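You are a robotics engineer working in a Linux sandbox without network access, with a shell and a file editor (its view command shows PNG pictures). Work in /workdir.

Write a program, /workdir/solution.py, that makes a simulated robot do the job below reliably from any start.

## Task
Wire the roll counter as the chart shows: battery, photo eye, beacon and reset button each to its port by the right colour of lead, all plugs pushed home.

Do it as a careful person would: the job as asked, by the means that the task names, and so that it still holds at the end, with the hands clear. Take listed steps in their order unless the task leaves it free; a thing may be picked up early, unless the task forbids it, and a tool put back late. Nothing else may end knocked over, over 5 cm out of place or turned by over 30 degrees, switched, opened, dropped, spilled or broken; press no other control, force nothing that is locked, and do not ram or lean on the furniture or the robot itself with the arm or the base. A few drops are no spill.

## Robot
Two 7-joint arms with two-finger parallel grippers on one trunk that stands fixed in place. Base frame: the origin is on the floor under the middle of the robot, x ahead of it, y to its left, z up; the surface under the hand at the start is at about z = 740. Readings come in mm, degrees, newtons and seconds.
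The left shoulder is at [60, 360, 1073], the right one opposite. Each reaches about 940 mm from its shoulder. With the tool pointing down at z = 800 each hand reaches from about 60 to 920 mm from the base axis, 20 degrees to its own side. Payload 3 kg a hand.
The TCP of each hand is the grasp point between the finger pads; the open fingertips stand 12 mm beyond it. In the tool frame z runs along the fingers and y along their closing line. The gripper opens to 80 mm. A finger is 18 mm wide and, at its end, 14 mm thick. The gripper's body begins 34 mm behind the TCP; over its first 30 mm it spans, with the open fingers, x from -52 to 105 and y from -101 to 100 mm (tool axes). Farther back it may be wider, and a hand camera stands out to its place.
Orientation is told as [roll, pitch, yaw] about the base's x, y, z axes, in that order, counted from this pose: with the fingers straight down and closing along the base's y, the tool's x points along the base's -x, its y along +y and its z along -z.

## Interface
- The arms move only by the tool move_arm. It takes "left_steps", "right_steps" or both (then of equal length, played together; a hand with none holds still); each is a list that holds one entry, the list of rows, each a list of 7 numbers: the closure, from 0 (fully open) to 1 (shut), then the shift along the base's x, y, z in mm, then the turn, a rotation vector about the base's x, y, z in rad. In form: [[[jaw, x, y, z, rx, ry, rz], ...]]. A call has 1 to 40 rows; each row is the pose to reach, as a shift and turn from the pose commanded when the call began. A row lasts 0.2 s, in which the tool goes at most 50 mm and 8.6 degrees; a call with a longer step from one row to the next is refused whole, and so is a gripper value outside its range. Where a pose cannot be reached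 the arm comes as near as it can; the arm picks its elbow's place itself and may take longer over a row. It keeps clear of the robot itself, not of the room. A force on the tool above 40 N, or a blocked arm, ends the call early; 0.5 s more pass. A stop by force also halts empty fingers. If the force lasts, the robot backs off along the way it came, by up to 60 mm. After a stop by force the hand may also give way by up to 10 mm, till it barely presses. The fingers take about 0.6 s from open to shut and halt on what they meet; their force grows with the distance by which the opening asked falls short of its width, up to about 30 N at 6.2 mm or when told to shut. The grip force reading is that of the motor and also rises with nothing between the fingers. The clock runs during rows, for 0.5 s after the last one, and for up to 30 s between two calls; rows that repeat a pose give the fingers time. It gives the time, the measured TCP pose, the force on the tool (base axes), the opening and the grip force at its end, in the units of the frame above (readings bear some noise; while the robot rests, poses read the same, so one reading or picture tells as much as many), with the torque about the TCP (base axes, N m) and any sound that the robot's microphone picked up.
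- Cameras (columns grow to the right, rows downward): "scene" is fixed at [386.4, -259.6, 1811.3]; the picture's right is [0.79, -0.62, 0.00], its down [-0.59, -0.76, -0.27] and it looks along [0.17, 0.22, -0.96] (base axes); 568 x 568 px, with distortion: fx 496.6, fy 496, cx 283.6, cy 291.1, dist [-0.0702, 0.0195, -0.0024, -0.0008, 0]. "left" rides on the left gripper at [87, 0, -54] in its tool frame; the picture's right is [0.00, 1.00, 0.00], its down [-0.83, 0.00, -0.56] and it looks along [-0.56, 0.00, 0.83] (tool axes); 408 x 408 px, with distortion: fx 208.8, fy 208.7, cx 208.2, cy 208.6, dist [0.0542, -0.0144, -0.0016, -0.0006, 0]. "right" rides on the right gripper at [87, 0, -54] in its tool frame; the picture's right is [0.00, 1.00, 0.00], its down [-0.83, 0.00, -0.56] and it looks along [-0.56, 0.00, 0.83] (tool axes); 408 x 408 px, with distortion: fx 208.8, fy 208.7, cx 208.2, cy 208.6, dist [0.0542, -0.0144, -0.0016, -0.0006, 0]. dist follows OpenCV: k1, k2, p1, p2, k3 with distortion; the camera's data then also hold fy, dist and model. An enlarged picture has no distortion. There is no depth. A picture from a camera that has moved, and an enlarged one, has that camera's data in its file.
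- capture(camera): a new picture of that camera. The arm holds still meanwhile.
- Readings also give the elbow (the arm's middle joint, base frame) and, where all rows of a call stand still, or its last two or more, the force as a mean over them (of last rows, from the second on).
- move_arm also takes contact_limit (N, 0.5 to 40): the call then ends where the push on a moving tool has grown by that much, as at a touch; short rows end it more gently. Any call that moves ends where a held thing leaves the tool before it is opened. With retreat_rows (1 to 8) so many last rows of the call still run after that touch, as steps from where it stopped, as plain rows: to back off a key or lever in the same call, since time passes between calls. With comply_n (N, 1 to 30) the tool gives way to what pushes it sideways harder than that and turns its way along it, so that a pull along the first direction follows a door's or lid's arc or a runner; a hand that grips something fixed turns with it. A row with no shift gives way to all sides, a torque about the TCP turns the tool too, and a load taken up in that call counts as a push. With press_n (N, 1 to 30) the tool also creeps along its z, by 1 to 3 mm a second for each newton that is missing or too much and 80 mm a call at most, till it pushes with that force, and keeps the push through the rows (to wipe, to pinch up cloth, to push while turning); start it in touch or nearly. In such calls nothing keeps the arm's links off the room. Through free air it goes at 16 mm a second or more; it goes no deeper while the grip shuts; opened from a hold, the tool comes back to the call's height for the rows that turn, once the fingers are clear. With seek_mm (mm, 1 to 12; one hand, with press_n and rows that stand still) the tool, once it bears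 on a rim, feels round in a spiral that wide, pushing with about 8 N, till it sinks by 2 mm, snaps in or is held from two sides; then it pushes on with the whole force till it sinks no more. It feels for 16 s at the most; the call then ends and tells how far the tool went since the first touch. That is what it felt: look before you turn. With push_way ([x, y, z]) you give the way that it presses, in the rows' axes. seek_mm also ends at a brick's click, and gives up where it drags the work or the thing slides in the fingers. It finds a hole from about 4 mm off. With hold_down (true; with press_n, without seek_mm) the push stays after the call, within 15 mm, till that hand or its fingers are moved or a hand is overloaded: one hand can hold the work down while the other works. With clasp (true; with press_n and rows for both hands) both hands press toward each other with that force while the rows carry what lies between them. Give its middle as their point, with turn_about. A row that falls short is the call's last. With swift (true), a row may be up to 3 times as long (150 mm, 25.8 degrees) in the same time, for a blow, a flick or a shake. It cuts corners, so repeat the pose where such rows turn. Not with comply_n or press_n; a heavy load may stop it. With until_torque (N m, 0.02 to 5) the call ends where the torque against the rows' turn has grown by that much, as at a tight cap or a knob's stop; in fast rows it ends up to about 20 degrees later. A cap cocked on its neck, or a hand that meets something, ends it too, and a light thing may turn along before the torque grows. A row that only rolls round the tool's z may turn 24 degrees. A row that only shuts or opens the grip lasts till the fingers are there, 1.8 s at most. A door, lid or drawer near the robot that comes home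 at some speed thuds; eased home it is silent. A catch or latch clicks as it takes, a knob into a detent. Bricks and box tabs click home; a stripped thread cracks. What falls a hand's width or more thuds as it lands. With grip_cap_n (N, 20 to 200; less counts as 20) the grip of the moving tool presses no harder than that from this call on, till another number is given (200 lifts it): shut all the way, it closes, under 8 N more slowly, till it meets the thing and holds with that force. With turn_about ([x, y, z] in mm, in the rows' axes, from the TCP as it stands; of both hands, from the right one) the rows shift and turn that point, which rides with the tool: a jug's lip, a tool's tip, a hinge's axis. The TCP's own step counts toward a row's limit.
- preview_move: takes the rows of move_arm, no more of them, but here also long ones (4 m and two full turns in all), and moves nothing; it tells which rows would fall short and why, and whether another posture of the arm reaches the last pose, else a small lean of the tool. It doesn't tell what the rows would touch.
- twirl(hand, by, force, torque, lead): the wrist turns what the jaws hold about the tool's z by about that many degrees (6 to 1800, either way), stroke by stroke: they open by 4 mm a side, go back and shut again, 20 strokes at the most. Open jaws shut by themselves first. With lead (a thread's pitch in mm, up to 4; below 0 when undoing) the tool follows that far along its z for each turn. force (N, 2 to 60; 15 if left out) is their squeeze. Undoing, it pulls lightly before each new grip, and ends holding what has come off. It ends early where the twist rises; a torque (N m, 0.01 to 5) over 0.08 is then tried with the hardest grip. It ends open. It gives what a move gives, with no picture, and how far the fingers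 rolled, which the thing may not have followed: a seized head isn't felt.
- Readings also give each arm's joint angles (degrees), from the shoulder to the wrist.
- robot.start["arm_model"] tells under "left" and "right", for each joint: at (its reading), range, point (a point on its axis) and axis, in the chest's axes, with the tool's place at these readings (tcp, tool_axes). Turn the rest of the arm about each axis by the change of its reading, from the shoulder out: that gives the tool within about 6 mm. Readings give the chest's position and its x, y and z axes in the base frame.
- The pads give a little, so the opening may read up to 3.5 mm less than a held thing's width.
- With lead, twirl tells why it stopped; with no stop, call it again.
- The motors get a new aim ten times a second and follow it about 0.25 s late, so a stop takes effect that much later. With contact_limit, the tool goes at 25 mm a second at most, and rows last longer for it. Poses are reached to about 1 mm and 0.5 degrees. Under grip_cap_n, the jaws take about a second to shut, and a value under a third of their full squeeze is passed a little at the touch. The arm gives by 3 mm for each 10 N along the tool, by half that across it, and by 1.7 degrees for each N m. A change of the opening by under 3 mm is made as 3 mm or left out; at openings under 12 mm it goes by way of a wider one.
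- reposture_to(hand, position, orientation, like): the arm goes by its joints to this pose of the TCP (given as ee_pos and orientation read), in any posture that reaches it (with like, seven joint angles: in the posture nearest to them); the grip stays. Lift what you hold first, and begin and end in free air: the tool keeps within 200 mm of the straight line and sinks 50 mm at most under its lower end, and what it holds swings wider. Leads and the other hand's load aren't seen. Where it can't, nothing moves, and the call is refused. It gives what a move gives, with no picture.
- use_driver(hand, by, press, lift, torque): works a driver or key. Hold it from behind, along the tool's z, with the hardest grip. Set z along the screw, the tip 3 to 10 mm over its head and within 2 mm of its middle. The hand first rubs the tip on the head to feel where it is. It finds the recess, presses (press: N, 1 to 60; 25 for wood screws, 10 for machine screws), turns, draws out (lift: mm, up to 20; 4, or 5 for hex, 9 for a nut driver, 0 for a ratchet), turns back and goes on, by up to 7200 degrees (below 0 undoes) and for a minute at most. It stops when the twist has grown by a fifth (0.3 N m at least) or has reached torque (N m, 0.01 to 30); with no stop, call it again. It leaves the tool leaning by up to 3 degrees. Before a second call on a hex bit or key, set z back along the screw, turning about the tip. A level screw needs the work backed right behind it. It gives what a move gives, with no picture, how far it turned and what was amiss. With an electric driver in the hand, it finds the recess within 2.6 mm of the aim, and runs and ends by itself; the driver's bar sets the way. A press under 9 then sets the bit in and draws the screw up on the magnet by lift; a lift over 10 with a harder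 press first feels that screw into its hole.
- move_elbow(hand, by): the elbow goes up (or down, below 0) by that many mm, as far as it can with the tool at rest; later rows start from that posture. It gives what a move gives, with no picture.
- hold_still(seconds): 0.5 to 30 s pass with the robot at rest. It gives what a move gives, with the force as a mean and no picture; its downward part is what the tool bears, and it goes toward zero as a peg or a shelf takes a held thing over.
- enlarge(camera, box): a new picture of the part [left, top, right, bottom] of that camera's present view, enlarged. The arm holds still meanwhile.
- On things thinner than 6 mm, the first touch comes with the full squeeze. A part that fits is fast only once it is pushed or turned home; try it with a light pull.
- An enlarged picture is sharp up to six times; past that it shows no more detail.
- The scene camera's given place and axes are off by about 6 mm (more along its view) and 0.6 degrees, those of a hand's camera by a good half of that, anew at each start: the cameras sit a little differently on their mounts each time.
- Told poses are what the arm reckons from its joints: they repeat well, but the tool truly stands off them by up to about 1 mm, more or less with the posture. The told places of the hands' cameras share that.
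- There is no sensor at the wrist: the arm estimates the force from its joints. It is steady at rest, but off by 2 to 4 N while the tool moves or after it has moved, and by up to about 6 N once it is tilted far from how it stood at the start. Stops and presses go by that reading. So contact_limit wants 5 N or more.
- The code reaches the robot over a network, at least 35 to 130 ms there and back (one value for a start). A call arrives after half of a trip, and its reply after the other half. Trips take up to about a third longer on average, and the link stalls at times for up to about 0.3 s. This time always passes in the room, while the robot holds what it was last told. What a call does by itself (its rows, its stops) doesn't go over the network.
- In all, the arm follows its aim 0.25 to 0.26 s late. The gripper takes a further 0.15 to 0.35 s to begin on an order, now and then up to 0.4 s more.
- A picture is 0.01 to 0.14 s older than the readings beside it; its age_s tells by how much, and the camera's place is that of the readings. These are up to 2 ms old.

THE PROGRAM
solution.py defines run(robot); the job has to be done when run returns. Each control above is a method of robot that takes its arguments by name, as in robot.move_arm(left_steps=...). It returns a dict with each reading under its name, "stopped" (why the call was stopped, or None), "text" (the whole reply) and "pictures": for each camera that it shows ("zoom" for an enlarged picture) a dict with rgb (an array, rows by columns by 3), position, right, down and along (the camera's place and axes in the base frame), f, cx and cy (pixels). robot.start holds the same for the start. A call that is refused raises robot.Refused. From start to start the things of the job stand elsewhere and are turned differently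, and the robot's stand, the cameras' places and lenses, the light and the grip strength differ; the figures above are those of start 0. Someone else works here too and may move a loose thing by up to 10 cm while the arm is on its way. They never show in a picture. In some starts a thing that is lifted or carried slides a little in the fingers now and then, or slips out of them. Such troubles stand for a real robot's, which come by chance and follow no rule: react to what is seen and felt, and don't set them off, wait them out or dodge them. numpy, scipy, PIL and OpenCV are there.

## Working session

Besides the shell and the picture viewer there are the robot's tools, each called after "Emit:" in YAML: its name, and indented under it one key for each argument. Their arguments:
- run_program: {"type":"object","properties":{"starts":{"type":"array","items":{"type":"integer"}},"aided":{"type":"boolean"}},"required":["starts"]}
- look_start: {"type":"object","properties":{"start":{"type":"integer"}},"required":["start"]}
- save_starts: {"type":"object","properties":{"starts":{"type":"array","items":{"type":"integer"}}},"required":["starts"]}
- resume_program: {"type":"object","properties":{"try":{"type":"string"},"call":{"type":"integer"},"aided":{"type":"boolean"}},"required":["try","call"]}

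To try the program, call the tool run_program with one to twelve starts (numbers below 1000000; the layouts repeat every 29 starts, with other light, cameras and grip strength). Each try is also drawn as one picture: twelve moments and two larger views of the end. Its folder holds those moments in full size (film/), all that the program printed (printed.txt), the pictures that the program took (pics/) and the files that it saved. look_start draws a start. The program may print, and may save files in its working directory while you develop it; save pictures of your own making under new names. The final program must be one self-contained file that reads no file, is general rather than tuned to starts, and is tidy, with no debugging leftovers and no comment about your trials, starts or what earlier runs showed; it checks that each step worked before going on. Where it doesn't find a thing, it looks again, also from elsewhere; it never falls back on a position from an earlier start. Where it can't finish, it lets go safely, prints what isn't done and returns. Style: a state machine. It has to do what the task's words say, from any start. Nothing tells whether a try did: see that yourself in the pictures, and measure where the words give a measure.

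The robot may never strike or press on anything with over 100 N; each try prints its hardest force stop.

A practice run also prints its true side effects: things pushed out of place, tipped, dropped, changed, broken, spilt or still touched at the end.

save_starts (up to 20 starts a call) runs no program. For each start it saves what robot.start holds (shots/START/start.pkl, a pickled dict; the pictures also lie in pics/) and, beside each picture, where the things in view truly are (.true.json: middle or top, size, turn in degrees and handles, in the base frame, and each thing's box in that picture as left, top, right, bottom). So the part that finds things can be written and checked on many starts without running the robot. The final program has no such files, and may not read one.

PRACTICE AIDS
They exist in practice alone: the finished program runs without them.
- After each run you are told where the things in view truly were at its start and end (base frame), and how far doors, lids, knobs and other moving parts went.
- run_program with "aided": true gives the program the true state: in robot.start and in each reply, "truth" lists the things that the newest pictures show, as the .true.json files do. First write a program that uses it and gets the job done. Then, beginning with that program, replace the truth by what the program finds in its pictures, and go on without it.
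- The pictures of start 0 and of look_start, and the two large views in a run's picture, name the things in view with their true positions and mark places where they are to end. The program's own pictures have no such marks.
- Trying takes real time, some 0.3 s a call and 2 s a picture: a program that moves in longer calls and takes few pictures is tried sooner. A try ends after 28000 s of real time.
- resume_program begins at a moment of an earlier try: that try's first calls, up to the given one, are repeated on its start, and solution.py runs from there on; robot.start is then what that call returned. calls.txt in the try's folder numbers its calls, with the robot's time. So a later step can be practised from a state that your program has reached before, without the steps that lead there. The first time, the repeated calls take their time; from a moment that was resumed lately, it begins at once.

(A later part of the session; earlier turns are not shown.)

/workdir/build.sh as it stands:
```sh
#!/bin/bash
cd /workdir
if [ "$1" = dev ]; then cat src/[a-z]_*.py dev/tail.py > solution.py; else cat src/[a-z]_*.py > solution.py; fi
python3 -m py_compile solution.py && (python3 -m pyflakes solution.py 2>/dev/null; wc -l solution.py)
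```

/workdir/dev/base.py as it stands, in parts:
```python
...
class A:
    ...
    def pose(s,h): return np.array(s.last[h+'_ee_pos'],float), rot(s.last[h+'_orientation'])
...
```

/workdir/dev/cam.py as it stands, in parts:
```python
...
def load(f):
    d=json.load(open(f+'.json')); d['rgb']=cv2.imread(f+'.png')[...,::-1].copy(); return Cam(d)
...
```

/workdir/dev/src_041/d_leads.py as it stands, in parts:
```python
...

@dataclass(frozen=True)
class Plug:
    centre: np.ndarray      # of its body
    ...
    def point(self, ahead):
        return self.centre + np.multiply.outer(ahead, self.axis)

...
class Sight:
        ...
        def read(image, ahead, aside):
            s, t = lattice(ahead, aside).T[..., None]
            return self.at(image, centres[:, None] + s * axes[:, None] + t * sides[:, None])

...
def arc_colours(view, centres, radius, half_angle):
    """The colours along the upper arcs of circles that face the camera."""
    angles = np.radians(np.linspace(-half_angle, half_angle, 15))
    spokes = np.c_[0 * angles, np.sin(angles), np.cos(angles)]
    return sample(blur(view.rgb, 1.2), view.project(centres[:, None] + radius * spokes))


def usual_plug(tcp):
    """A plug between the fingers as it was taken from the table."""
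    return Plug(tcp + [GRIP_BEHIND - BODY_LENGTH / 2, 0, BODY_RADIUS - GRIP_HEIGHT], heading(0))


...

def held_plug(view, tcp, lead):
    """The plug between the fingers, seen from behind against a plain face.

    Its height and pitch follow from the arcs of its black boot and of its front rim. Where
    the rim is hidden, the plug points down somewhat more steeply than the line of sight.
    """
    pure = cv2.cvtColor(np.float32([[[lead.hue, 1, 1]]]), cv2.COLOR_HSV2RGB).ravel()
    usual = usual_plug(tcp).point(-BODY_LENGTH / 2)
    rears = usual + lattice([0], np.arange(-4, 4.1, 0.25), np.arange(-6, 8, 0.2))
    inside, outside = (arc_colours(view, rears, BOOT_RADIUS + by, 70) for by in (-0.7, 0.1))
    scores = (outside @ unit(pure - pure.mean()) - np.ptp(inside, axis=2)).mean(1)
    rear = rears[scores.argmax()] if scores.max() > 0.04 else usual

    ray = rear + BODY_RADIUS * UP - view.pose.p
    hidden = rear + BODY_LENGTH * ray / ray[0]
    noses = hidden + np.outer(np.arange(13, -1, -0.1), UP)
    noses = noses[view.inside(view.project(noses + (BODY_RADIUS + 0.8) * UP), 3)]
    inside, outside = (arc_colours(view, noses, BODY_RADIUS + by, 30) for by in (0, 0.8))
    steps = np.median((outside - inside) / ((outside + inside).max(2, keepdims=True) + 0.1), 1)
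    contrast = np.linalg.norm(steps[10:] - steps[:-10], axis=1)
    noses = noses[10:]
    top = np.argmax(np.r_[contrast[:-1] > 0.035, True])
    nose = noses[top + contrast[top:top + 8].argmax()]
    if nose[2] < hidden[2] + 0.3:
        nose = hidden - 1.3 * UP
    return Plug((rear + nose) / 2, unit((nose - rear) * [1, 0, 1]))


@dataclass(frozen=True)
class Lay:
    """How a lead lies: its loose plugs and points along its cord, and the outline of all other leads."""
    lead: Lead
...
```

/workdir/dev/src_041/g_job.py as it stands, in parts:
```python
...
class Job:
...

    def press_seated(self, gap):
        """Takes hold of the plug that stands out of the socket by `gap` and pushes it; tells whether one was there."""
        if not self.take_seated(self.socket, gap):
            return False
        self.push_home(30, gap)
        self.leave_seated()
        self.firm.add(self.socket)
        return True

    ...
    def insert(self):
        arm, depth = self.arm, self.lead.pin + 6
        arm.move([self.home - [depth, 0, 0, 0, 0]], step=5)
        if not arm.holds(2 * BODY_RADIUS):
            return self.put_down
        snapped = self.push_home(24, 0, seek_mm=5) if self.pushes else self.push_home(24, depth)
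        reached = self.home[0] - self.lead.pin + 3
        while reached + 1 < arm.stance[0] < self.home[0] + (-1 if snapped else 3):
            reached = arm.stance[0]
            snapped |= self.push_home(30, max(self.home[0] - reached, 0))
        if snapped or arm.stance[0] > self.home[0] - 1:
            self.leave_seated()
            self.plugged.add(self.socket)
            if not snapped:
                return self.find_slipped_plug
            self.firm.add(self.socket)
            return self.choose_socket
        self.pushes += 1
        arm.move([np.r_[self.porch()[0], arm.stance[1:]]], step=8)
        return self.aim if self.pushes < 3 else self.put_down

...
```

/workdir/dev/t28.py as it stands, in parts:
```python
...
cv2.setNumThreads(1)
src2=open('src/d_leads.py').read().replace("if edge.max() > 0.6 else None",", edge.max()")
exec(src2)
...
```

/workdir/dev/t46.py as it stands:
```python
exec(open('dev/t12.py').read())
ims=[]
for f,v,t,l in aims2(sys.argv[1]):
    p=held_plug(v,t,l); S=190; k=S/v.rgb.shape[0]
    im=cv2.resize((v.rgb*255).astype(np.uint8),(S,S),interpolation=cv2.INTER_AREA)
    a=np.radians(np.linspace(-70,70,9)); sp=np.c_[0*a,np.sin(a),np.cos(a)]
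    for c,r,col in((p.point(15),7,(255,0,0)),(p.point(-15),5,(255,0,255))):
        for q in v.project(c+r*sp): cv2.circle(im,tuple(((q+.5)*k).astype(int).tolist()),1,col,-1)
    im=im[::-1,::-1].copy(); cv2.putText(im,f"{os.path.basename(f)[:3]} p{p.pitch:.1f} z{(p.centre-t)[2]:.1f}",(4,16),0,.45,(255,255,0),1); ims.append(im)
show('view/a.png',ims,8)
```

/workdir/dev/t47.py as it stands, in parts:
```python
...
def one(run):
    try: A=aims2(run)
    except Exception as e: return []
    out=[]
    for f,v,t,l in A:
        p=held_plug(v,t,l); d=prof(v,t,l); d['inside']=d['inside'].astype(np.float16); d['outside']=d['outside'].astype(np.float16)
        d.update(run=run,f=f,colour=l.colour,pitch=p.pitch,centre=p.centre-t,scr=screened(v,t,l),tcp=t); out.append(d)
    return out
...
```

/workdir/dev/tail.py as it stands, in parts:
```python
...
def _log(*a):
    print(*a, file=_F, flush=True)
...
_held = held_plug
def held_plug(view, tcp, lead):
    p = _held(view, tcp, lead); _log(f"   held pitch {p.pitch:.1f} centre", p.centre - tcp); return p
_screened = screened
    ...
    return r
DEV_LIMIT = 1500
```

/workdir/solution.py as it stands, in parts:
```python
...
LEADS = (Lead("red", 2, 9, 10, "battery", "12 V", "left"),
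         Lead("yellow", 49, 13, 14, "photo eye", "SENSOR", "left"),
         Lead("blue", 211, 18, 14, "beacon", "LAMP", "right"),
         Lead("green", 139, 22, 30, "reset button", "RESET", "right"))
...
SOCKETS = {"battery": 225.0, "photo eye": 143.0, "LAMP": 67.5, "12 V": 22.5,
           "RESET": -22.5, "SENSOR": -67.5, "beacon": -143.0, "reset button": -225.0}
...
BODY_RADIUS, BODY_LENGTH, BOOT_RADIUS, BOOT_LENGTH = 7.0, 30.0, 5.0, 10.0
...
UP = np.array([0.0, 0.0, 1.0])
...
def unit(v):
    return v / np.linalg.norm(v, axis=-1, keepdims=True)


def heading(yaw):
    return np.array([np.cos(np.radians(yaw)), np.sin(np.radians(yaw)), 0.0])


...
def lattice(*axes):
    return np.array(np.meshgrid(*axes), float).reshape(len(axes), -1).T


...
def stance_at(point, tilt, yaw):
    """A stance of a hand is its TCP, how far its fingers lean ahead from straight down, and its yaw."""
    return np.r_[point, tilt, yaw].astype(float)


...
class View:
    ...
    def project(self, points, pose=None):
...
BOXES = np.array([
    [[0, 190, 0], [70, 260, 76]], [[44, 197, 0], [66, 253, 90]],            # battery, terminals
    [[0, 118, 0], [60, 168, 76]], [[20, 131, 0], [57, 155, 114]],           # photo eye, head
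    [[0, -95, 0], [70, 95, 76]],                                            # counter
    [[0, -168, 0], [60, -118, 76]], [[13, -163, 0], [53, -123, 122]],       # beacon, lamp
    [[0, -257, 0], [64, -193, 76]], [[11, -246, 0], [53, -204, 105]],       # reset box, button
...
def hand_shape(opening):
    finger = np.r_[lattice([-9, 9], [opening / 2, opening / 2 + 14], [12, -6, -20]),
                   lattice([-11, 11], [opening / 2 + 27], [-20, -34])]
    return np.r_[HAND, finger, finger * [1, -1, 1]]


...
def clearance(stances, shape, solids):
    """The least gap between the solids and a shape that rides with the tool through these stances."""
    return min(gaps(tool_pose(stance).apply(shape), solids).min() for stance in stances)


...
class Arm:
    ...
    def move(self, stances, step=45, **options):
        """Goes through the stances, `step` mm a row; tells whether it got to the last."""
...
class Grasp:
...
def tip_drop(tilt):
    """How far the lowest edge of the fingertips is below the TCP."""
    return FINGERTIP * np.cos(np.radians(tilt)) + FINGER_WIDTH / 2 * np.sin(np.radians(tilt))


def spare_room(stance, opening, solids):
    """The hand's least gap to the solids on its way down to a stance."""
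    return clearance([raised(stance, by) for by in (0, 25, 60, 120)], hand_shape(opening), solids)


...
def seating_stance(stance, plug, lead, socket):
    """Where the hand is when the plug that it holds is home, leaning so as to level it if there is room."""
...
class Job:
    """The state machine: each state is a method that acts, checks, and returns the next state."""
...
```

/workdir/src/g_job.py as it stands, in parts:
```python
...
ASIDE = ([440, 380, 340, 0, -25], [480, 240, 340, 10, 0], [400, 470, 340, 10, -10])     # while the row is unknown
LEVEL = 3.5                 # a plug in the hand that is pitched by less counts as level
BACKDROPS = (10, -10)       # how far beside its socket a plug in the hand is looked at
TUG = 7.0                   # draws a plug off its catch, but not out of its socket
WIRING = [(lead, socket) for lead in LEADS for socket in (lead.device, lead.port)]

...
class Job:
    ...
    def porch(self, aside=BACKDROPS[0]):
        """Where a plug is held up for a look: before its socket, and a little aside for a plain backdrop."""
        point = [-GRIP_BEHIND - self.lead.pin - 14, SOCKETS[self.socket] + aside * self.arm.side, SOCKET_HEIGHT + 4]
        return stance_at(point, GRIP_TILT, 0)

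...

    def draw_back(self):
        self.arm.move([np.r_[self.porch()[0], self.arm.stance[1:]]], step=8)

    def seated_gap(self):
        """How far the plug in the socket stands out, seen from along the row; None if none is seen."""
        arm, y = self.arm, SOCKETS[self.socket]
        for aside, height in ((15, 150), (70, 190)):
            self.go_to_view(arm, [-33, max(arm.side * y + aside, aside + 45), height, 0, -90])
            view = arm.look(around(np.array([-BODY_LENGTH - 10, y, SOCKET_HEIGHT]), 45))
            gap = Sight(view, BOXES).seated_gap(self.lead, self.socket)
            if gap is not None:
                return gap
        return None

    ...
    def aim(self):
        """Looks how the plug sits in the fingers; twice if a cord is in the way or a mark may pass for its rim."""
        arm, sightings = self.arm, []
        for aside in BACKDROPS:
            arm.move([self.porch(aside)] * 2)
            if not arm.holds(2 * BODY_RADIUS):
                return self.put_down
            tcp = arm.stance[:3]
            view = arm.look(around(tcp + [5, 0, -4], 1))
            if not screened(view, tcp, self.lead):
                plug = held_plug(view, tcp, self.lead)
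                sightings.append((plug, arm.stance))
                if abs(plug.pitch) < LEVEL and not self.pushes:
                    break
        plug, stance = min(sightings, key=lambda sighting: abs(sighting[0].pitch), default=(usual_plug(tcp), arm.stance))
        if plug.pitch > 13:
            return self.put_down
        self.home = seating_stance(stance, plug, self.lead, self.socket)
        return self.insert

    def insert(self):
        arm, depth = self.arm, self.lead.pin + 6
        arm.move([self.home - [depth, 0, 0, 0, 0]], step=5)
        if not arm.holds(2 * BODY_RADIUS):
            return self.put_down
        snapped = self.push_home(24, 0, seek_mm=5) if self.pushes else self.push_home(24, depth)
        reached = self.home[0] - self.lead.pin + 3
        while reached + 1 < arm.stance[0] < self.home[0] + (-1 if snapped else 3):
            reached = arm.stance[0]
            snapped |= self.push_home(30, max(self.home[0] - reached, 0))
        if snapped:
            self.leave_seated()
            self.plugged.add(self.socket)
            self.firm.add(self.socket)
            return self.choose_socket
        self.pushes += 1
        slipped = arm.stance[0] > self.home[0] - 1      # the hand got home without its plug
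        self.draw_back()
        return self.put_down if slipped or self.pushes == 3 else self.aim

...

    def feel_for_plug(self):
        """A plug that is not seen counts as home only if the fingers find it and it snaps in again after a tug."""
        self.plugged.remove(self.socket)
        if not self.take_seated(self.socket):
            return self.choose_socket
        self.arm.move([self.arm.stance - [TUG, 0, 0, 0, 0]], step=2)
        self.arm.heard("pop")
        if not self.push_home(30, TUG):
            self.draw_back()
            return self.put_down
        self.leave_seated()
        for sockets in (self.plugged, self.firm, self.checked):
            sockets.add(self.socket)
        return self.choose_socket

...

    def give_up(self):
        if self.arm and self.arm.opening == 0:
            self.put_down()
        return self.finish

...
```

```bash
cd /workdir; python3 - <<'E'
p='src/d_leads.py'
s=open(p).read()
old=s[s.index('def held_plug(view, tcp, lead):'):s.index('@dataclass(frozen=True)\nclass Lay:')]
new='''def held_plug(view, tcp, lead):
    """The plug between the fingers, seen from behind against a plain face, and whether its boot was seen.

    Its height and pitch follow from the arcs of its black boot and of its front rim. Where
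    the rim is hidden, the plug points down somewhat more steeply than the line of sight.
    A low rim looks pale, but a high one shows its colour, which tells it from a grey mark.
    """
    pure = cv2.cvtColor(np.float32([[[lead.hue, 1, 1]]]), cv2.COLOR_HSV2RGB).ravel()
    usual = usual_plug(tcp).point(-BODY_LENGTH / 2)
    rears = usual + lattice([0], np.arange(-4, 4.1, 0.25), np.arange(-6, 8, 0.2))
    inside, outside = (arc_colours(view, rears, BOOT_RADIUS + by, 70) for by in (-0.7, 0.1))
    scores = (outside @ unit(pure - pure.mean()) - np.ptp(inside, axis=2)).mean(1)
    boot_seen = scores.max() > 0.04
    rear = rears[scores.argmax()] if boot_seen else usual

    ray = rear + BODY_RADIUS * UP - view.pose.p
    hidden = rear + BODY_LENGTH * ray / ray[0]
    noses = hidden + np.outer(np.arange(22, -1, -0.1), UP)
    noses = noses[view.inside(view.project(noses + (BODY_RADIUS + 0.8) * UP), 3)]
    inside, outside = (arc_colours(view, noses, BODY_RADIUS + by, 30) for by in (0, 0.8))
    steps = np.median((outside - inside) / ((outside + inside).max(2, keepdims=True) + 0.1), 1)
    edges, noses = steps[10:] - steps[:-10], noses[10:]
    contrast = np.where(noses[:, 2] > hidden[2] + 7, np.ptp(edges, axis=1), np.linalg.norm(edges, axis=1))
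    top = np.argmax(np.r_[contrast[:-1] > 0.035, True])
    nose = noses[top + contrast[top:top + 8].argmax()]
    if nose[2] < hidden[2] + 0.3:
        nose = hidden - 1.3 * UP
    return Plug((rear + nose) / 2, unit((nose - rear) * [1, 0, 1])), boot_seen


'''
s=s.replace(old,new); open(p,'w').write(s)
p='src/g_job.py'
s=open(p).read()
old=s[s.index('                plug = held_plug(view, tcp, self.lead)'):s.index('    def insert(self):')]
new='''                plug, boot_seen = held_plug(view, tcp, self.lead)
                sightings.append(((not boot_seen, abs(plug.pitch)), plug, arm.stance))
                if boot_seen and abs(plug.pitch) < LEVEL and not self.pushes:
                    break
        _, plug, stance = min(sightings, key=lambda sighting: sighting[0], default=(None, usual_plug(tcp), arm.stance))
        self.home = seating_stance(stance, plug, self.lead, self.socket)
        pitch = plug.pitch + self.home[3] - stance[3]
        return self.put_down if pitch > STEEP else self.insert

'''
s=s.replace(old,new)
s=s.replace('''LEVEL = 3.5                 # a plug in the hand that is pitched by less counts as level
''','''LEVEL = 3.5                 # a plug in the hand that is pitched by less counts as level
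STEEP = 10.0                # one that points up by more, however the hand leans, is taken anew
''')
open(p,'w').write(s)
s=open('dev/tail.py').read()
s=s.replace('''    p = _held(view, tcp, lead); _log(f"   held pitch {p.pitch:.1f} centre", p.centre - tcp); return p''','''    p, b = _held(view, tcp, lead); _log(f"   held pitch {p.pitch:.1f} boot {b} centre", p.centre - tcp); return p, b''')
open('dev/tail.py','w').write(s)
for f in ('dev/t46.py','dev/t35.py','dev/t34.py','dev/t47.py'):
    s=open(f).read(); open(f,'w').write(s.replace('p=held_plug(v,t,l)','p=held_plug(v,t,l)[0]'))
E
cat > dev/t55.py <<'E'
exec(open('dev/lib.py').read())
for l in LEADS:
    for so in (l.device,l.port):
        out=[]
        for p in (-12,-6,6,10,14,18,22,25):
            st=stance_at([-68,SOCKETS[so],44],25,0); ax=np.array([np.cos(np.radians(p)),0,np.sin(np.radians(p))])
            h=seating_stance(st,Plug(st[:3]+[-6,0,-9.6-max(p,0)*.15]+15*ax,ax),l,so)
            out.append('%d:%.0f(%.0f)'%(p,p+h[3]-25,clearance([h],hand_shape(14),BOXES)))
        print(so,*out)
E
python3 dev/t55.py
python3 - <<'E'
import pickle,os
os.chdir('/workdir'); os.rename('dev/t47.pkl','dev/t47_old.pkl')
E
python3 dev/t47.py; python3 - <<'E'
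import pickle,os,numpy as np
A,B=(pickle.load(open('/workdir/dev/'+f,'rb')) for f in('t47_old.pkl','t47.pkl'))
D=[(a['run'][9:],os.path.basename(a['f'])[:3],int(round(a['pitch'])),int(round(b['pitch']))) for a,b in zip(A,B) if abs(a['pitch']-b['pitch'])>1.2 and not a['scr'] and a['run'][:3] not in('043','044')]
print(len(D),D)
E
./build.sh dev; cat dev/tail_resume.py >> solution.py; python3 -m py_compile solution.py
```

```text
battery -12:0(12) -6:0(11) 6:0(11) 10:0(10) 14:0(10) 18:0(10) 22:0(9) 25:0(8)
12 V -12:0(12) -6:0(11) 6:0(11) 10:0(10) 14:0(10) 18:0(10) 22:0(9) 25:0(8)
photo eye -12:0(12) -6:0(11) 6:0(8) 10:0(3) 14:6(5) 18:11(6) 22:13(3) 25:20(6)
SENSOR -12:0(12) -6:0(11) 6:0(11) 10:0(10) 14:0(10) 18:0(10) 22:0(8) 25:0(4)
beacon -12:0(12) -6:0(11) 6:2(4) 10:6(3) 14:11(4) 18:18(6) 22:22(5) 25:25(4)
LAMP -12:0(12) -6:0(11) 6:0(11) 10:0(10) 14:0(10) 18:0(10) 22:0(9) 25:0(8)
reset button -12:0(12) -6:0(11) 6:0(3) 10:8(3) 14:14(5) 18:18(4) 22:22(2) 25:25(1)
RESET -12:0(12) -6:0(11) 6:0(11) 10:0(10) 14:0(10) 18:0(10) 22:0(8) 25:0(4)
1527 150
47 [('798862', '087', 9, -1), ('799943', '154', -4, -7), ('292', '162', -6, -9), ('29145', '204', 4, 2), ('34465', '112', 12, -1), ('441439', '268', 6, 3), ('570392', '154', 10, 8), ('790943', '116', 3, 16), ('222626', '072', 12, 0), ('222626', '078', 13, -1), ('419199', '101', 14, 1), ('622821', '087', 13, -1), ('622821', '109', 12, -1), ('622821', '153', 13, -1), ('622821', '174', 13, -1), ('622821', '234', 13, -1), ('622821', '254', 12, -1), ('622821', '260', 10, -1), ('622821', '266', 10, -2), ('622821', '290', 11, -1), ('622821', '317', 11, 1), ('622821', '323', 12, 1), ('622821', '329', 12, 1), ('622821', '365', 14, 0), ('622821', '390', 12, 2), ('622821', '441', 13, -1), ('622821', '603', 5, 3), ('622821', '608', 5, 2), ('34465',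 '180', 15, 1), ('622821', '089', 11, -1), ('801099', '266', 6, 4), ('106', '351', 13, 9), ('106', '354', 12, 10), ('106', '361', 12, 19), ('106', '363', 12, 19), ('225936', '134', 6, 18), ('225936', '136', 6, 19), ('225936', '384', 8, 7), ('225936', '386', 8, 4), ('910678', '100', 13, -1), ('113228', '088', 14, -3), ('466869', '273', 11, 13), ('466869', '275', 9, 13), ('466869', '281', 9, 17), ('466869', '283', 11, 17), ('466869', '308', 5, 2), ('584809', '136', 12, -1)]
1445 solution.py
```

Emit:
resume_program:
  try: "040_start714501"
  call: 260

```text
start 714501: the program ran to its end; ended at 713 s after 229 calls; force stops 0; side effects: none; picture: runs/045_start714501/film.png
truly, at the start (base frame, mm): blue lead middle [622.0, -494.0, 743.0]; blue plug middle [739.0, -476.0, 747.0], turned -92.0 degrees; blue plug middle [737.0, -520.0, 747.0], turned -92.0 degrees; red lead middle [572.0, 238.0, 743.0]; red plug middle [673.0, 295.0, 747.0], turned -71.0 degrees; red plug middle [687.0, 253.0, 747.0], turned -71.0 degrees; green lead middle [806.0, -314.0, 743.0]; green plug middle [925.0, -284.0, 747.0], turned -116.0 degrees; green plug middle [905.0, -324.0, 747.0], turned -116.0 degrees; yellow lead middle [623.0, 452.0, 743.0]; yellow plug middle [733.0, 410.0, 747.0], turned -121.0 degrees; yellow plug middle [710.0, 373.0, 747.0], turned -121.0 degrees
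truly, at the end (base frame, mm): blue lead middle [609.0, -88.0, 770.0]; blue plug middle [697.0, -193.0, 780.0], turned -90.0 degrees; blue plug middle [697.0, 18.0, 780.0], turned -90.0 degrees; red lead middle [614.0, 73.0, 761.0]; red plug middle [695.0, -27.0, 780.0], turned -90.0 degrees; red plug middle [695.0, 175.0, 780.0], turned -90.0 degrees; green lead middle [603.0, -191.0, 769.0]; green plug middle [705.0, -72.0, 780.0], turned -90.0 degrees; green plug middle [705.0, -275.0, 780.0], turned -90.0 degrees; yellow lead middle [612.0, -12.0, 766.0]; yellow plug middle [697.0, -117.0, 780.0], turned -90.0 degrees; yellow plug middle [697.0, 93.0, 780.0], turned -90.0 degrees
put_down survey pick carry aim put_down survey pick carry aim put_down survey pick carry aim put_down survey pick carry aim insert survey shift_lead lay_out_afresh unplug carry aim insert survey shift_lead lay_out_afresh unplug carry aim insert survey pick carry aim insert check_plug check_plug check_plug check_plug check_plug check_plug check_plug check_plug finish report 8
```

```bash
cd /workdir; grep -E "held|^insert|snap" runs/045_start714501/log.txt | cut -c1-110 | tail -12; cat > dev/tail_blind.py <<'E'


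# ---- temporary: the picture check sees nothing; the first grip for each port is nose-up
Job.seated_gap = lambda self: None
_reared = set()
_take2 = Job.take
def _rear(self, grasp):
    if self.robot.state == "pick" and self.socket == self.lead.port and self.lead not in _reared:
        st = grasp.stance.copy(); st[3] -= 16; st[2] += tip_drop(st[3]) - tip_drop(25) + 0.9
        st[:3] += 2.6 * heading(st[4])
        if spare_room(st, grasp.opening, self.solids) > 6:
            _reared.add(self.lead); _log("   REARED")
            grasp = Grasp(st, grasp.opening, 0, grasp.thickness)
    return _take2(self, grasp)
Job.take = _rear
E
./build.sh dev; cat dev/tail_blind.py >> solution.py; python3 -m py_compile solution.py
```

```text
insert green reset button t541.8
   96 t547.4 r 19r [ -24.4 -226.7   49.9   24.5   -0.4] F [-21.7, -6.1, 1.1] w 12.5 g 42.4 J [-23  42  26 113 
   held pitch 0.0 boot True centre [ 9.   2.5 -9.6]
insert green reset button t586.1
   128 t591.7 r 19r [ -24.  -226.7   49.8   25.    -0.1] F [-20.6, -5.6, 3.0] w 12.5 g 41.9 J [-20  41  22 113
   held pitch 0.7 boot True centre [ 9.   2.4 -9.4]
insert green reset button t632.3
   160 t637.9 r 19r [ -24.6 -226.7   49.    24.1   -0.4] F [-19.5, -5.8, -0.3] w 12.5 g 41.4 J [-17  41  19 11
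   held pitch 14.7 boot True centre [ 9.   2.3 -8.3]
   held pitch 10.0 boot False centre [ 9.  -0.7 -7. ]
insert green RESET t662.5
   183 t669.5 r 19r [-15.1 -23.7  47.9   9.8  -0.3] F [-20.0, -6.6, 0.3] w 12.7 g 42.4 J [ 43  48 -20  97  19 
1445 solution.py
```

Emit:
run_program:
  starts: [714501,113228,153572,240445,433935,466869]
  aided: true

```text
start 714501: the program ran to its end; ended at 1503 s after 969 calls; force stops 1, the hardest at 40 N; side effects: none; picture: runs/046_start714501/film.png
truly, at the start (base frame, mm): blue lead middle [622.0, -494.0, 743.0]; blue plug middle [739.0, -476.0, 747.0], turned -92.0 degrees; blue plug middle [737.0, -520.0, 747.0], turned -92.0 degrees; red lead middle [572.0, 238.0, 743.0]; red plug middle [673.0, 295.0, 747.0], turned -71.0 degrees; red plug middle [687.0, 253.0, 747.0], turned -71.0 degrees; green lead middle [806.0, -314.0, 743.0]; green plug middle [925.0, -284.0, 747.0], turned -116.0 degrees; green plug middle [905.0, -324.0, 747.0], turned -116.0 degrees; yellow lead middle [623.0, 452.0, 743.0]; yellow plug middle [733.0, 410.0, 747.0], turned -121.0 degrees; yellow plug middle [710.0, 373.0, 747.0], turned -121.0 degrees
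truly, at the end (base frame, mm): blue lead middle [599.0, -258.0, 756.0]; blue plug middle [638.0, -290.0, 747.0], turned 25.0 degrees; blue plug middle [697.0, -193.0, 780.0], turned 90.0 degrees; red lead middle [626.0, 37.0, 769.0]; red plug middle [695.0, 175.0, 780.0], turned -89.0 degrees; red plug middle [695.0, -27.0, 780.0], turned -90.0 degrees; green lead middle [605.0, -100.0, 744.0]; green plug middle [616.0, -278.0, 747.0], turned -149.0 degrees; green plug middle [685.0, -73.0, 747.0], turned -137.0 degrees; yellow lead middle [647.0, 9.0, 788.0]; yellow plug middle [697.0, -117.0, 780.0], turned -91.0 degrees; yellow plug middle [697.0, 93.0, 780.0], turned -89.0 degrees
spci sDspci spci spci spci spci sDspci spci vFBvFBvFBvFBvFBvFBvFBvFBsDsDsHsDsDsHsDspci spci spci spci sDsDspci sDsDsHUci sDsDsHUci sDsDsHUci sDHUci sDHUci sDHUci sDHUci sDHUci sDHUcii sDHUci s 0 t 1501.8

start 113228: the program ran to its end; ended at 1501 s after 994 calls; force stops 1, the hardest at 40 N; side effects: cnt green lead a on the floor; cnt green lead b on the floor; picture: runs/046_start113228/film.png
truly, at the start (base frame, mm): blue lead middle [744.0, -487.0, 743.0]; blue plug middle [848.0, -432.0, 747.0], turned -73.0 degrees; blue plug middle [861.0, -474.0, 747.0], turned -73.0 degrees; red lead middle [545.0, 250.0, 743.0]; red plug middle [655.0, 286.0, 747.0], turned -82.0 degrees; red plug middle [661.0, 243.0, 747.0], turned -82.0 degrees; green lead middle [720.0, -327.0, 743.0]; green plug middle [843.0, -311.0, 747.0], turned -119.0 degrees; green plug middle [822.0, -350.0, 747.0], turned -119.0 degrees; yellow lead middle [804.0, 368.0, 743.0]; yellow plug middle [919.0, 340.0, 747.0], turned -114.0 degrees; yellow plug middle [901.0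, 300.0, 747.0], turned -114.0 degrees
truly, at the end (base frame, mm): blue lead middle [629.0, 189.0, 747.0]; blue plug middle [639.0, 239.0, 747.0], turned 134.0 degrees; blue plug middle [674.0, 330.0, 747.0], turned 140.0 degrees; red lead middle [642.0, 76.0, 767.0]; red plug middle [695.0, -27.0, 780.0], turned 89.0 degrees; red plug middle [694.0, 174.0, 780.0], turned -88.0 degrees; green lead middle [443.0, 244.0, 8.0]; green plug middle [501.0, 341.0, 8.0], turned 24.0 degrees; green plug middle [382.0, 320.0, 7.0], turned -39.0 degrees; yellow lead middle [574.0, 128.0, 765.0]; yellow plug middle [618.0, 258.0, 748.0], turned 175.0 degrees; yellow plug middle [697.0, 93.0, 780.0], turned -91.0 degrees
spci spci spci sDspci spci spci sDspci spci vFvFBvFBvFBvFBvFBvFBvFBvFBsDspci sDspci sDsDspcii sDspci sDHsDHspspsDHsDsDHsDHsDHvFvFvFBvFBvFBsDspciBsDspci sDspci spci  0 t 1500.8

start 153572: the program ran to its end; ended at 1511 s after 1318 calls; force stops 0; side effects: cnt blue lead a on the floor; cnt blue lead b on the floor; cnt red lead a on the floor; cnt red lead b on the floor; cnt green lead a on the floor; cnt green lead b on the floor; picture: runs/046_start153572/film.png
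truly, at the start (base frame, mm): blue lead middle [797.0, -304.0, 743.0]; blue plug middle [907.0, -260.0, 747.0], turned -79.0 degrees; blue plug middle [915.0, -303.0, 747.0], turned -79.0 degrees; red lead middle [744.0, 446.0, 743.0]; red plug middle [855.0, 478.0, 747.0], turned -84.0 degrees; red plug middle [860.0, 435.0, 747.0], turned -84.0 degrees; green lead middle [601.0, -238.0, 743.0]; green plug middle [722.0, -202.0, 747.0], turned -84.0 degrees; green plug middle [727.0, -246.0, 747.0], turned -84.0 degrees; yellow lead middle [579.0, 551.0, 743.0]; yellow plug middle [697.0, 562.0, 747.0], turned -95.0 degrees; yellow plug middle [693.0, 518.0, 747.0], turned -95.0 degrees
truly, at the end (base frame, mm): blue lead middle [480.0, 51.0, 24.0]; blue plug middle [508.0, 56.0, 7.0], turned 95.0 degrees; blue plug middle [481.0, 12.0, 7.0], turned 2.0 degrees; red lead middle [451.0, 125.0, 10.0]; red plug middle [348.0, 183.0, 9.0], turned -84.0 degrees; red plug middle [493.0, 199.0, 7.0], turned 154.0 degrees; green lead middle [438.0, 26.0, 22.0]; green plug middle [526.0, 25.0, 9.0], turned -69.0 degrees; green plug middle [466.0, 135.0, 12.0], turned -33.0 degrees; yellow lead middle [445.0, 149.0, 16.0]; yellow plug middle [532.0, -11.0, 7.0], turned 78.0 degrees; yellow plug middle [413.0, 340.0, 9.0], turned -113.0 degrees
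spci sDspci spci sDspci spci sDspci spci spci vFBvFBvFBvFBvFBvFBvFBvFBsDsDHsDHsDHsDspsDHsDHsDHsDHsDHsDHsDHsDHsDHsDHsDHsDHsDHsDHsDHsDHsDHsDHsDHsDHsDHsDHsDHsDHsDHsDHsDHsDHsDHsDHsDHsDHsDHsDHsDHsDHsDHsDHsDHsDHsDHsDHsDHsDHsDHsDHsDHsDHsDHsDHsDHsDHs 0 t 1511.2

start 240445: the program ran to its end; ended at 1505 s after 934 calls; force stops 0; side effects: none; picture: runs/046_start240445/film.png
truly, at the start (base frame, mm): blue lead middle [782.0, -412.0, 743.0]; blue plug middle [891.0, -367.0, 747.0], turned -78.0 degrees; blue plug middle [900.0, -410.0, 747.0], turned -78.0 degrees; red lead middle [831.0, 287.0, 744.0]; red plug middle [917.0, 342.0, 747.0], turned -69.0 degrees; red plug middle [932.0, 302.0, 747.0], turned -69.0 degrees; green lead middle [690.0, -301.0, 743.0]; green plug middle [815.0, -281.0, 747.0], turned -91.0 degrees; green plug middle [814.0, -325.0, 747.0], turned -91.0 degrees; yellow lead middle [737.0, 440.0, 743.0]; yellow plug middle [823.0, 521.0, 747.0], turned -57.0 degrees; yellow plug middle [846.0, 484.0, 747.0], turned -57.0 degrees
truly, at the end (base frame, mm): blue lead middle [550.0, 390.0, 751.0]; blue plug middle [511.0, 418.0, 653.0], turned 119.0 degrees; blue plug middle [621.0, 276.0, 747.0], turned -111.0 degrees; red lead middle [639.0, 210.0, 769.0]; red plug middle [695.0, 275.0, 780.0], turned -89.0 degrees; red plug middle [695.0, 73.0, 780.0], turned 89.0 degrees; green lead middle [597.0, 408.0, 750.0]; green plug middle [708.0, 329.0, 748.0], turned 174.0 degrees; green plug middle [594.0, 371.0, 747.0], turned -104.0 degrees; yellow lead middle [626.0, 82.0, 768.0]; yellow plug middle [697.0, 193.0, 780.0], turned -90.0 degrees; yellow plug middle [697.0, -17.0, 780.0], turned 90.0 degrees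; cardboard core middle [1160.0, -510.0, 789.0], turned 90.0 degrees
sDsDspci spci sDspci sDspci spci sDspci spspspci sDspci vFBvFBvFBvFBvFBvFBvFBvFBsDspsDspsHspcBspci sDsDsHUci sDsDsHUci sDsDspci sDsDsHspci sDsDsHUci sDspci sDHsDHsDHsDHsDHs 0 t 1505.3

start 433935: the program ran to its end; ended at 1514 s after 1073 calls; force stops 0; side effects: cnt green lead a on the floor; cnt green lead b on the floor; picture: runs/046_start433935/film.png
truly, at the start (base frame, mm): blue lead middle [703.0, -533.0, 743.0]; blue plug middle [821.0, -525.0, 747.0], turned -98.0 degrees; blue plug middle [815.0, -568.0, 747.0], turned -98.0 degrees; red lead middle [566.0, 297.0, 743.0]; red plug middle [675.0, 258.0, 747.0], turned -121.0 degrees; red plug middle [653.0, 220.0, 747.0], turned -121.0 degrees; green lead middle [691.0, -444.0, 743.0]; green plug middle [806.0, -395.0, 747.0], turned -76.0 degrees; green plug middle [817.0, -438.0, 747.0], turned -77.0 degrees; yellow lead middle [685.0, 380.0, 743.0]; yellow plug middle [803.0, 376.0, 747.0], turned -102.0 degrees; yellow plug middle [793.0, 333.0, 747.0], turned -102.0 degrees
truly, at the end (base frame, mm): blue lead middle [628.0, -127.0, 771.0]; blue plug middle [697.0, -32.0, 780.0], turned 90.0 degrees; blue plug middle [697.0, -243.0, 780.0], turned -90.0 degrees; red lead middle [660.0, 0.0, 769.0]; red plug middle [695.0, 125.0, 780.0], turned -89.0 degrees; red plug middle [695.0, -77.0, 780.0], turned -90.0 degrees; green lead middle [587.0, -444.0, 9.0]; green plug middle [628.0, -577.0, 7.0], turned 1.0 degrees; green plug middle [681.0, -471.0, 9.0], turned -152.0 degrees; yellow lead middle [630.0, -70.0, 769.0]; yellow plug middle [697.0, 43.0, 780.0], turned -89.0 degrees; yellow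 plug middle [697.0, -167.0, 780.0], turned 89.0 degrees
spci spci spci spci spci sDspci sDspci spci vFBvFBvFBvFBvFBvFBvFBvFBsDspsDspci sDsDspci sDsDsHspci sDspci sDsDspci sDsDspci sDHsDHsDHsDHsDHsDHsDHsDHsDHsDHsDHsDHsDHsDHsDHsDHsDHsDHsDHsDHsDHs 0 t 1513.8

start 466869: the program ran to its end; ended at 1501 s after 1140 calls; force stops 0; side effects: none; picture: runs/046_start466869/film.png
truly, at the start (base frame, mm): blue lead middle [744.0, -500.0, 743.0]; blue plug middle [861.0, -501.0, 747.0], turned -100.0 degrees; blue plug middle [855.0, -543.0, 747.0], turned -102.0 degrees; red lead middle [563.0, 275.0, 743.0]; red plug middle [667.0, 231.0, 747.0], turned -121.0 degrees; red plug middle [648.0, 194.0, 747.0], turned -125.0 degrees; green lead middle [713.0, -401.0, 743.0]; green plug middle [848.0, -414.0, 747.0], turned -100.0 degrees; green plug middle [819.0, -445.0, 747.0], turned -100.0 degrees; yellow lead middle [606.0, 343.0, 743.0]; yellow plug middle [725.0, 332.0, 747.0], turned -103.0 degrees; yellow plug middle [712.0, 299.0, 747.0], turned -105.0 degrees
truly, at the end (base frame, mm): blue lead middle [650.0, 253.0, 759.0]; blue plug middle [616.0, 327.0, 747.0], turned 176.0 degrees; blue plug middle [601.0, 127.0, 747.0], turned -173.0 degrees; red lead middle [646.0, 25.0, 767.0]; red plug middle [695.0, -78.0, 780.0], turned 90.0 degrees; red plug middle [695.0, 125.0, 780.0], turned 91.0 degrees; green lead middle [678.0, 201.0, 756.0]; green plug middle [658.0, 98.0, 747.0], turned -28.0 degrees; green plug middle [671.0, 93.0, 747.0], turned 150.0 degrees; yellow lead middle [641.0, -96.0, 779.0]; yellow plug middle [697.0, 43.0, 780.0], turned -89.0 degrees; yellow plug middle [697.0, -168.0, 780.0], turned 89.0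 degrees
spci sDspci sDspci sDspciiiBspci spci spci spci spci vFBvFBvFBvFBvFBvFBvFBvFBsDsDsHsDsDsHsDsDsHspci spci sDspspci sDsDspci sDHsDHsDHsDHsDHsDHsDHsDHsDHsDHsDHsDHsDHsDHsDHsDHsDHsDHsDHsDHsDHsDHsDHsDHsDHsDHsDHs 0 t 1500.5
```

```bash
cd /workdir; cp dev/final_041.py solution.py; cut -c1-200 runs/046_start433935/log.txt | sed -e 's/ J \[[^]]*\]//' | awk '/^feel_for/{p=1; n++} /^(put_down)/{p=0} p && n<=8' | grep -v -E "contact_limit|take" | head -70; for r in runs/046_*; do grep -A14 REARED $r/log.txt | grep -E "held|snap" | cut -c1-32 | tr '\n' ' ' | sed -e 's/  */ /g' | cut -c1-330; echo; done
```

```text
feel_for_plug red battery t354.1 truth (-14 22 41 y0 t90) (-14 224 41 y0 t90)
   254 t356.8 l 10r [-24.2 225.2  69.   24.6   0.1] F [0.4, 2.1, 0.5] w 26.2 g 0.1  
   257 t361.6 l 2r [-23.9 224.6  49.9  25.3  -0. ] F [-0.6, 1.6, 1.6] w 12.5 g 36.4  
   258 t363.0 l 4r [-27.5 224.5  49.7  25.5  -0.1] F [9.0, -0.1, 0.7] w 12.5 g 36.0  
   259 t365.5 l 9r [-21.2 224.5  49.1  24.4  -0. ] F [-25.3, 6.0, 2.3] w 12.5 g 36.0 {'press_n': 30} 
   260 t366.9 l 4r [-39.1 224.3  50.   25.2  -0.2] F [1.7, 1.2, -1.4] w 12.5 g 36.4   heard: pop
feel_for_plug red 12 V t378.2 truth (-14 22 41 y0 t90) (-82 261 8 y48 t90)
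   266 t380.7 l 9r [-24.7  20.9  71.1  25.    0.2] F [0.0, 1.0, 0.7] w 25.6 g 0.1  
   269 t385.5 l 2r [-24.   22.1  49.8  25.    0.1] F [-0.6, 1.4, -0.1] w 12.5 g 35.6  
   270 t387.0 l 4r [-27.9  22.5  49.8  25.   -0. ] F [8.9, -3.8, -0.2] w 12.5 g 35.2  
   271 t389.4 l 9r [-21.1  22.3  48.6  24.   -0. ] F [-26.2, 9.2, 0.7] w 12.5 g 36.4 {'press_n': 30} 
   272 t390.9 l 4r [-37.7  23.7  49.2  25.   -0.2] F [0.8, 1.3, -0.7] w 12.5 g 36.2   heard: pop
feel_for_plug yellow photo eye t412.7 truth (-13 -68 41 y-1 t90) (-14 142 41 y1 t90)
   278 t415.1 l 8r [-24.2 142.8  70.3  25.1   0.1] F [0.7, 1.6, -0.4] w 25.6 g 0.1  
   281 t420.1 l 2r [-24.  143.1  49.7  25.   -0. ] F [0.3, 0.3, -0.1] w 12.8 g 35.5  
   282 t421.6 l 4r [-27.6 143.4  49.6  25.2  -0.1] F [10.0, -2.0, -0.5] w 12.8 g 36.4  
   283 t424.0 l 9r [-23.3 142.3  49.3  24.2  -0. ] F [-29.6, 6.4, 5.1] w 12.8 g 36.2 {'press_n': 30} 
   284 t425.4 l 4r [-40.5 143.9  49.6  25.    0.2] F [1.5, 0.5, -0.6] w 12.8 g 35.8   heard: pop
feel_for_plug yellow SENSOR t437.7 truth (-13 -68 41 y-1 t90) (-85 178 10 y50 t82)
   290 t440.1 l 9r [-23.7 -66.9  70.3  25.2   0.2] F [0.6, 0.9, 0.6] w 25.9 g 0.0  
   293 t445.0 l 2r [-24.1 -67.5  50.6  25.1   0.3] F [0.4, -0.7, -0.5] w 12.5 g 36.0  
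   294 t446.5 l 4r [-30.1 -67.6  50.2  25.3  -0. ] F [3.5, -0.5, -0.3] w 12.5 g 35.8  
   295 t448.9 l 9r [-20.3 -68.4  48.7  24.2   0.3] F [-26.0, 8.6, 2.3] w 12.5 g 36.0 {'press_n': 30} 
   296 t450.4 l 4r [-41.8 -66.4  50.1  25.1   0.1] F [1.9, 1.7, -0.4] w 12.5 g 35.9   heard: pop
feel_for_plug blue beacon t479.1 truth (-13 -143 41 y-1 t90) (-14 67 41 y0 t90)
   305 t482.6 r 11r [ -23.7 -143.1   69.9   24.9    0.1] F [1.0, 0.8, 0.1] w 25.9 g 0.0  
   308 t487.5 r 2r [ -23.5 -143.4   49.9   25.2   -0.3] F [0.5, 0.0, -1.0] w 12.5 g 36.3  
   309 t489.0 r 4r [ -29.7 -143.6   49.6   25.3   -0.3] F [2.8, -0.7, -0.6] w 12.5 g 36.3  
   310 t491.4 r 9r [ -22.8 -143.7   49.1   24.3   -0.3] F [-29.8, -5.5, 5.4] w 12.5 g 35.7 {'press_n': 30} 
   311 t493.0 r 4r [ -43.  -143.    49.9   25.2   -0.2] F [0.9, 0.7, -0.9] w 12.5 g 36.5   heard: pop
feel_for_plug blue LAMP t507.7 truth (-87 -89 13 y-50 t67) (-14 67 41 y0 t90)
   317 t509.6 r 6r [-23.9  68.2  69.9  24.9  -0. ] F [-0.4, -0.9, -0.1] w 25.6 g 0.0  
   320 t514.5 r 2r [-24.   66.7  49.   25.3  -0. ] F [0.0, -1.6, 0.0] w 12.5 g 35.6  
   321 t516.0 r 4r [-27.7  66.7  49.1  25.5  -0.1] F [9.5, 0.7, 0.1] w 12.5 g 36.0  
   322 t518.4 r 9r [-23.2  67.1  49.1  24.5  -0. ] F [-30.8, -9.5, 6.3] w 12.5 g 36.4 {'press_n': 30} 
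   323 t519.8 r 4r [-41.1  67.4  49.6  25.    0.1] F [0.4, 0.6, -1.7] w 12.5 g 35.7   heard: pop
feel_for_plug green reset button t548.9 truth (-13 -226 41 y0 t90) (-13 -24 41 y1 t90)
   329 t550.9 r 7r [ -24.4 -225.4   69.1   25.3    0.1] F [-0.8, 0.6, 0.1] w 25.9 g 0.0  
   332 t557.1 r 2r [ -24.1 -225.4   48.4   24.9    0.1] F [0.1, -2.4, 0.3] w 12.5 g 35.9  
   333 t558.6 r 4r [ -28.  -225.8   48.5   25.     0.1] F [9.1, -1.3, -0.8] w 12.5 g 36.0  
   334 t561.0 r 9r [ -23.3 -226.    48.3   24.     0.1] F [-29.4, -3.0, 2.7] w 12.5 g 35.7 {'press_n': 30} 
   335 t562.9 r 6r [ -59.2 -224.8   49.    24.9    0.2] F [0.9, 0.0, -0.6] w 12.5 g 35.7   heard: pop
feel_for_plug green RESET t572.9 truth (-68 -233 8 y-36 t90) (-13 -23 41 y1 t90)
   341 t575.3 r 8r [-24.1 -21.2  70.7  24.9   0.2] F [-0.1, 0.4, -1.1] w 25.6 g 0.1  
   344 t580.4 r 2r [-24.6 -23.   49.4  25.2  -0.5] F [-0.4, -0.3, -0.7] w 12.8 g 35.8  
   345 t581.8 r 4r [-28.  -22.9  49.3  25.5  -0.2] F [10.0, 1.2, -0.8] w 12.8 g 35.6  
   346 t584.2 r 9r [-23.9 -22.8  48.9  24.5  -0.2] F [-31.4, -7.1, 2.9] w 12.8 g 36.5 {'press_n': 30} 
   347 t586.1 r 6r [-57.5 -23.   49.3  25.2  -0.2] F [0.4, 1.7, -1.4] w 12.8 g 35.5   heard: pop
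 held pitch 14.8 boot True cen held pitch 14.8 boot True cen held pitch 14.0 boot True cen held pitch 14.7 boot True cen held pitch 17.2 boot True cen held pitch 17.9 boot True cen held pitch 2.1 boot True cent 456 t714.9 l 12r [-16.1 22.1 

 held pitch 14.5 boot True cen held pitch 15.0 boot True cen held pitch 14.6 boot True cen held pitch 14.6 boot True cen held pitch 13.0 boot True cen held pitch 13.5 boot True cen held pitch 14.5 boot True cen held pitch 14.8 boot True cen 

 held pitch 6.1 boot True cent held pitch 6.0 boot True cent held pitch 16.4 boot True cen held pitch 16.0 boot True cen held pitch 14.8 boot True cen held pitch 14.5 boot True cen 

 held pitch 13.5 boot True cen held pitch 15.2 boot True cen held pitch 15.6 boot True cen held pitch 15.7 boot True cen held pitch 14.8 boot True cen held pitch 14.3 boot True cen held pitch 14.8 boot True cen held pitch 15.4 boot True cen 

 held pitch 14.5 boot True cen held pitch 13.6 boot True cen held pitch 17.7 boot True cen held pitch 17.8 boot True cen held pitch 15.3 boot True cen held pitch 15.0 boot True cen held pitch 15.0 boot True cen held pitch 15.1 boot True cen 

 held pitch 14.7 boot True cen held pitch 14.0 boot True cen held pitch 15.0 boot True cen held pitch 15.1 boot True cen held pitch 14.4 boot True cen held pitch 13.3 boot True cen held pitch 15.4 boot True cen held pitch 15.7 boot True cen 
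```

```bash
cd /workdir; python3 - <<'E'
p='src/g_job.py'
s=open(p).read(); o=open('dev/src_041/g_job.py').read()
s=s.replace('TUG = 7.0                   # draws a plug off its catch, but not out of its socket\n','')
s=s.replace(s[s.index('    def draw_back(self):'):s.index('    def seated_gap(self):')],o[o.index('    def press_seated(self, gap):'):o.index('    def seated_gap(self):')])
s=s.replace('        self.draw_back()\n','        arm.move([np.r_[self.porch()[0], arm.stance[1:]]], step=8)\n')
s=s.replace(s[s.index('    def feel_for_plug(self):'):s.index('    def give_up(self):')],o[o.index('    def feel_for_plug(self):'):o.index('    def give_up(self):')])
open(p,'w').write(s)
E
diff -u dev/src_041/g_job.py src/g_job.py; ./build.sh; cp solution.py dev/final_047.py; rm -rf dev/src_047; cp -r src dev/src_047; md5sum solution.py; awk '{ if (length($0) > 122) print FNR": "length($0) }' solution.py
./build.sh dev; cat dev/tail_blind.py >> solution.py; sed -i 's/^DEV_LIMIT = 1500/DEV_LIMIT = 800/' solution.py; python3 -m py_compile solution.py
```

```text
--- dev/src_041/g_job.py	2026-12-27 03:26:49.601470303 +0000
+++ src/g_job.py	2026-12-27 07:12:04.513221391 +0000
@@ -8,6 +8,7 @@
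 REST = [-150, 430, 280, 0, 0]
 ASIDE = ([440, 380, 340, 0, -25], [480, 240, 340, 10, 0], [400, 470, 340, 10, -10])     # while the row is unknown
 LEVEL = 3.5                 # a plug in the hand that is pitched by less counts as level
+STEEP = 10.0                # one that points up by more, however the hand leans, is taken anew
 BACKDROPS = (10, -10)       # how far beside its socket a plug in the hand is looked at
 WIRING = [(lead, socket) for lead in LEADS for socket in (lead.device, lead.port)]
 
@@ -305,15 +306,14 @@
             tcp = arm.stance[:3]
             view = arm.look(around(tcp + [5, 0, -4], 1))
             if not screened(view, tcp, self.lead):
-                plug = held_plug(view, tcp, self.lead)
-                sightings.append((plug, arm.stance))
-                if abs(plug.pitch) < LEVEL and not self.pushes:
+                plug, boot_seen = held_plug(view, tcp, self.lead)
+                sightings.append(((not boot_seen, abs(plug.pitch)), plug, arm.stance))
+                if boot_seen and abs(plug.pitch) < LEVEL and not self.pushes:
                     break
-        plug, stance = min(sightings, key=lambda sighting: abs(sighting[0].pitch), default=(usual_plug(tcp), arm.stance))
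-        if plug.pitch > 13:
-            return self.put_down
+        _, plug, stance = min(sightings, key=lambda sighting: sighting[0], default=(None, usual_plug(tcp), arm.stance))
         self.home = seating_stance(stance, plug, self.lead, self.socket)
-        return self.insert
+        pitch = plug.pitch + self.home[3] - stance[3]
+        return self.put_down if pitch > STEEP else self.insert
 
     def insert(self):
         arm, depth = self.arm, self.lead.pin + 6
@@ -325,16 +325,15 @@
         while reached + 1 < arm.stance[0] < self.home[0] + (-1 if snapped else 3):
             reached = arm.stance[0]
             snapped |= self.push_home(30, max(self.home[0] - reached, 0))
-        if snapped or arm.stance[0] > self.home[0] - 1:
+        if snapped:
             self.leave_seated()
             self.plugged.add(self.socket)
-            if not snapped:
-                return self.find_slipped_plug
             self.firm.add(self.socket)
             return self.choose_socket
         self.pushes += 1
+        slipped = arm.stance[0] > self.home[0] - 1      # the hand got home without its plug
         arm.move([np.r_[self.porch()[0], arm.stance[1:]]], step=8)
-        return self.aim if self.pushes < 3 else self.put_down
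+        return self.put_down if slipped or self.pushes == 3 else self.aim
 
     def put_down(self):
         self.arm.stay(2)
@@ -345,11 +344,6 @@
             self.set_down(carrying_way(rest, self.arm.stance, self.lead, self.solids)[-2::-1] + [rest], 26)
         return self.choose_socket
 
-    def find_slipped_plug(self):
-        """A plug that let the hand get home without a snap has slid or swung in the fingers."""
-        self.gap = self.seated_gap()
-        return self.feel_for_plug if self.gap is None else self.press_again
-
     def check_plug(self):
         self.doubted.discard(self.socket)
         self.gap = self.seated_gap()
1368 solution.py
28fa4f05c1d65439a5a88aa0f3cd1828  solution.py
1438 solution.py
```

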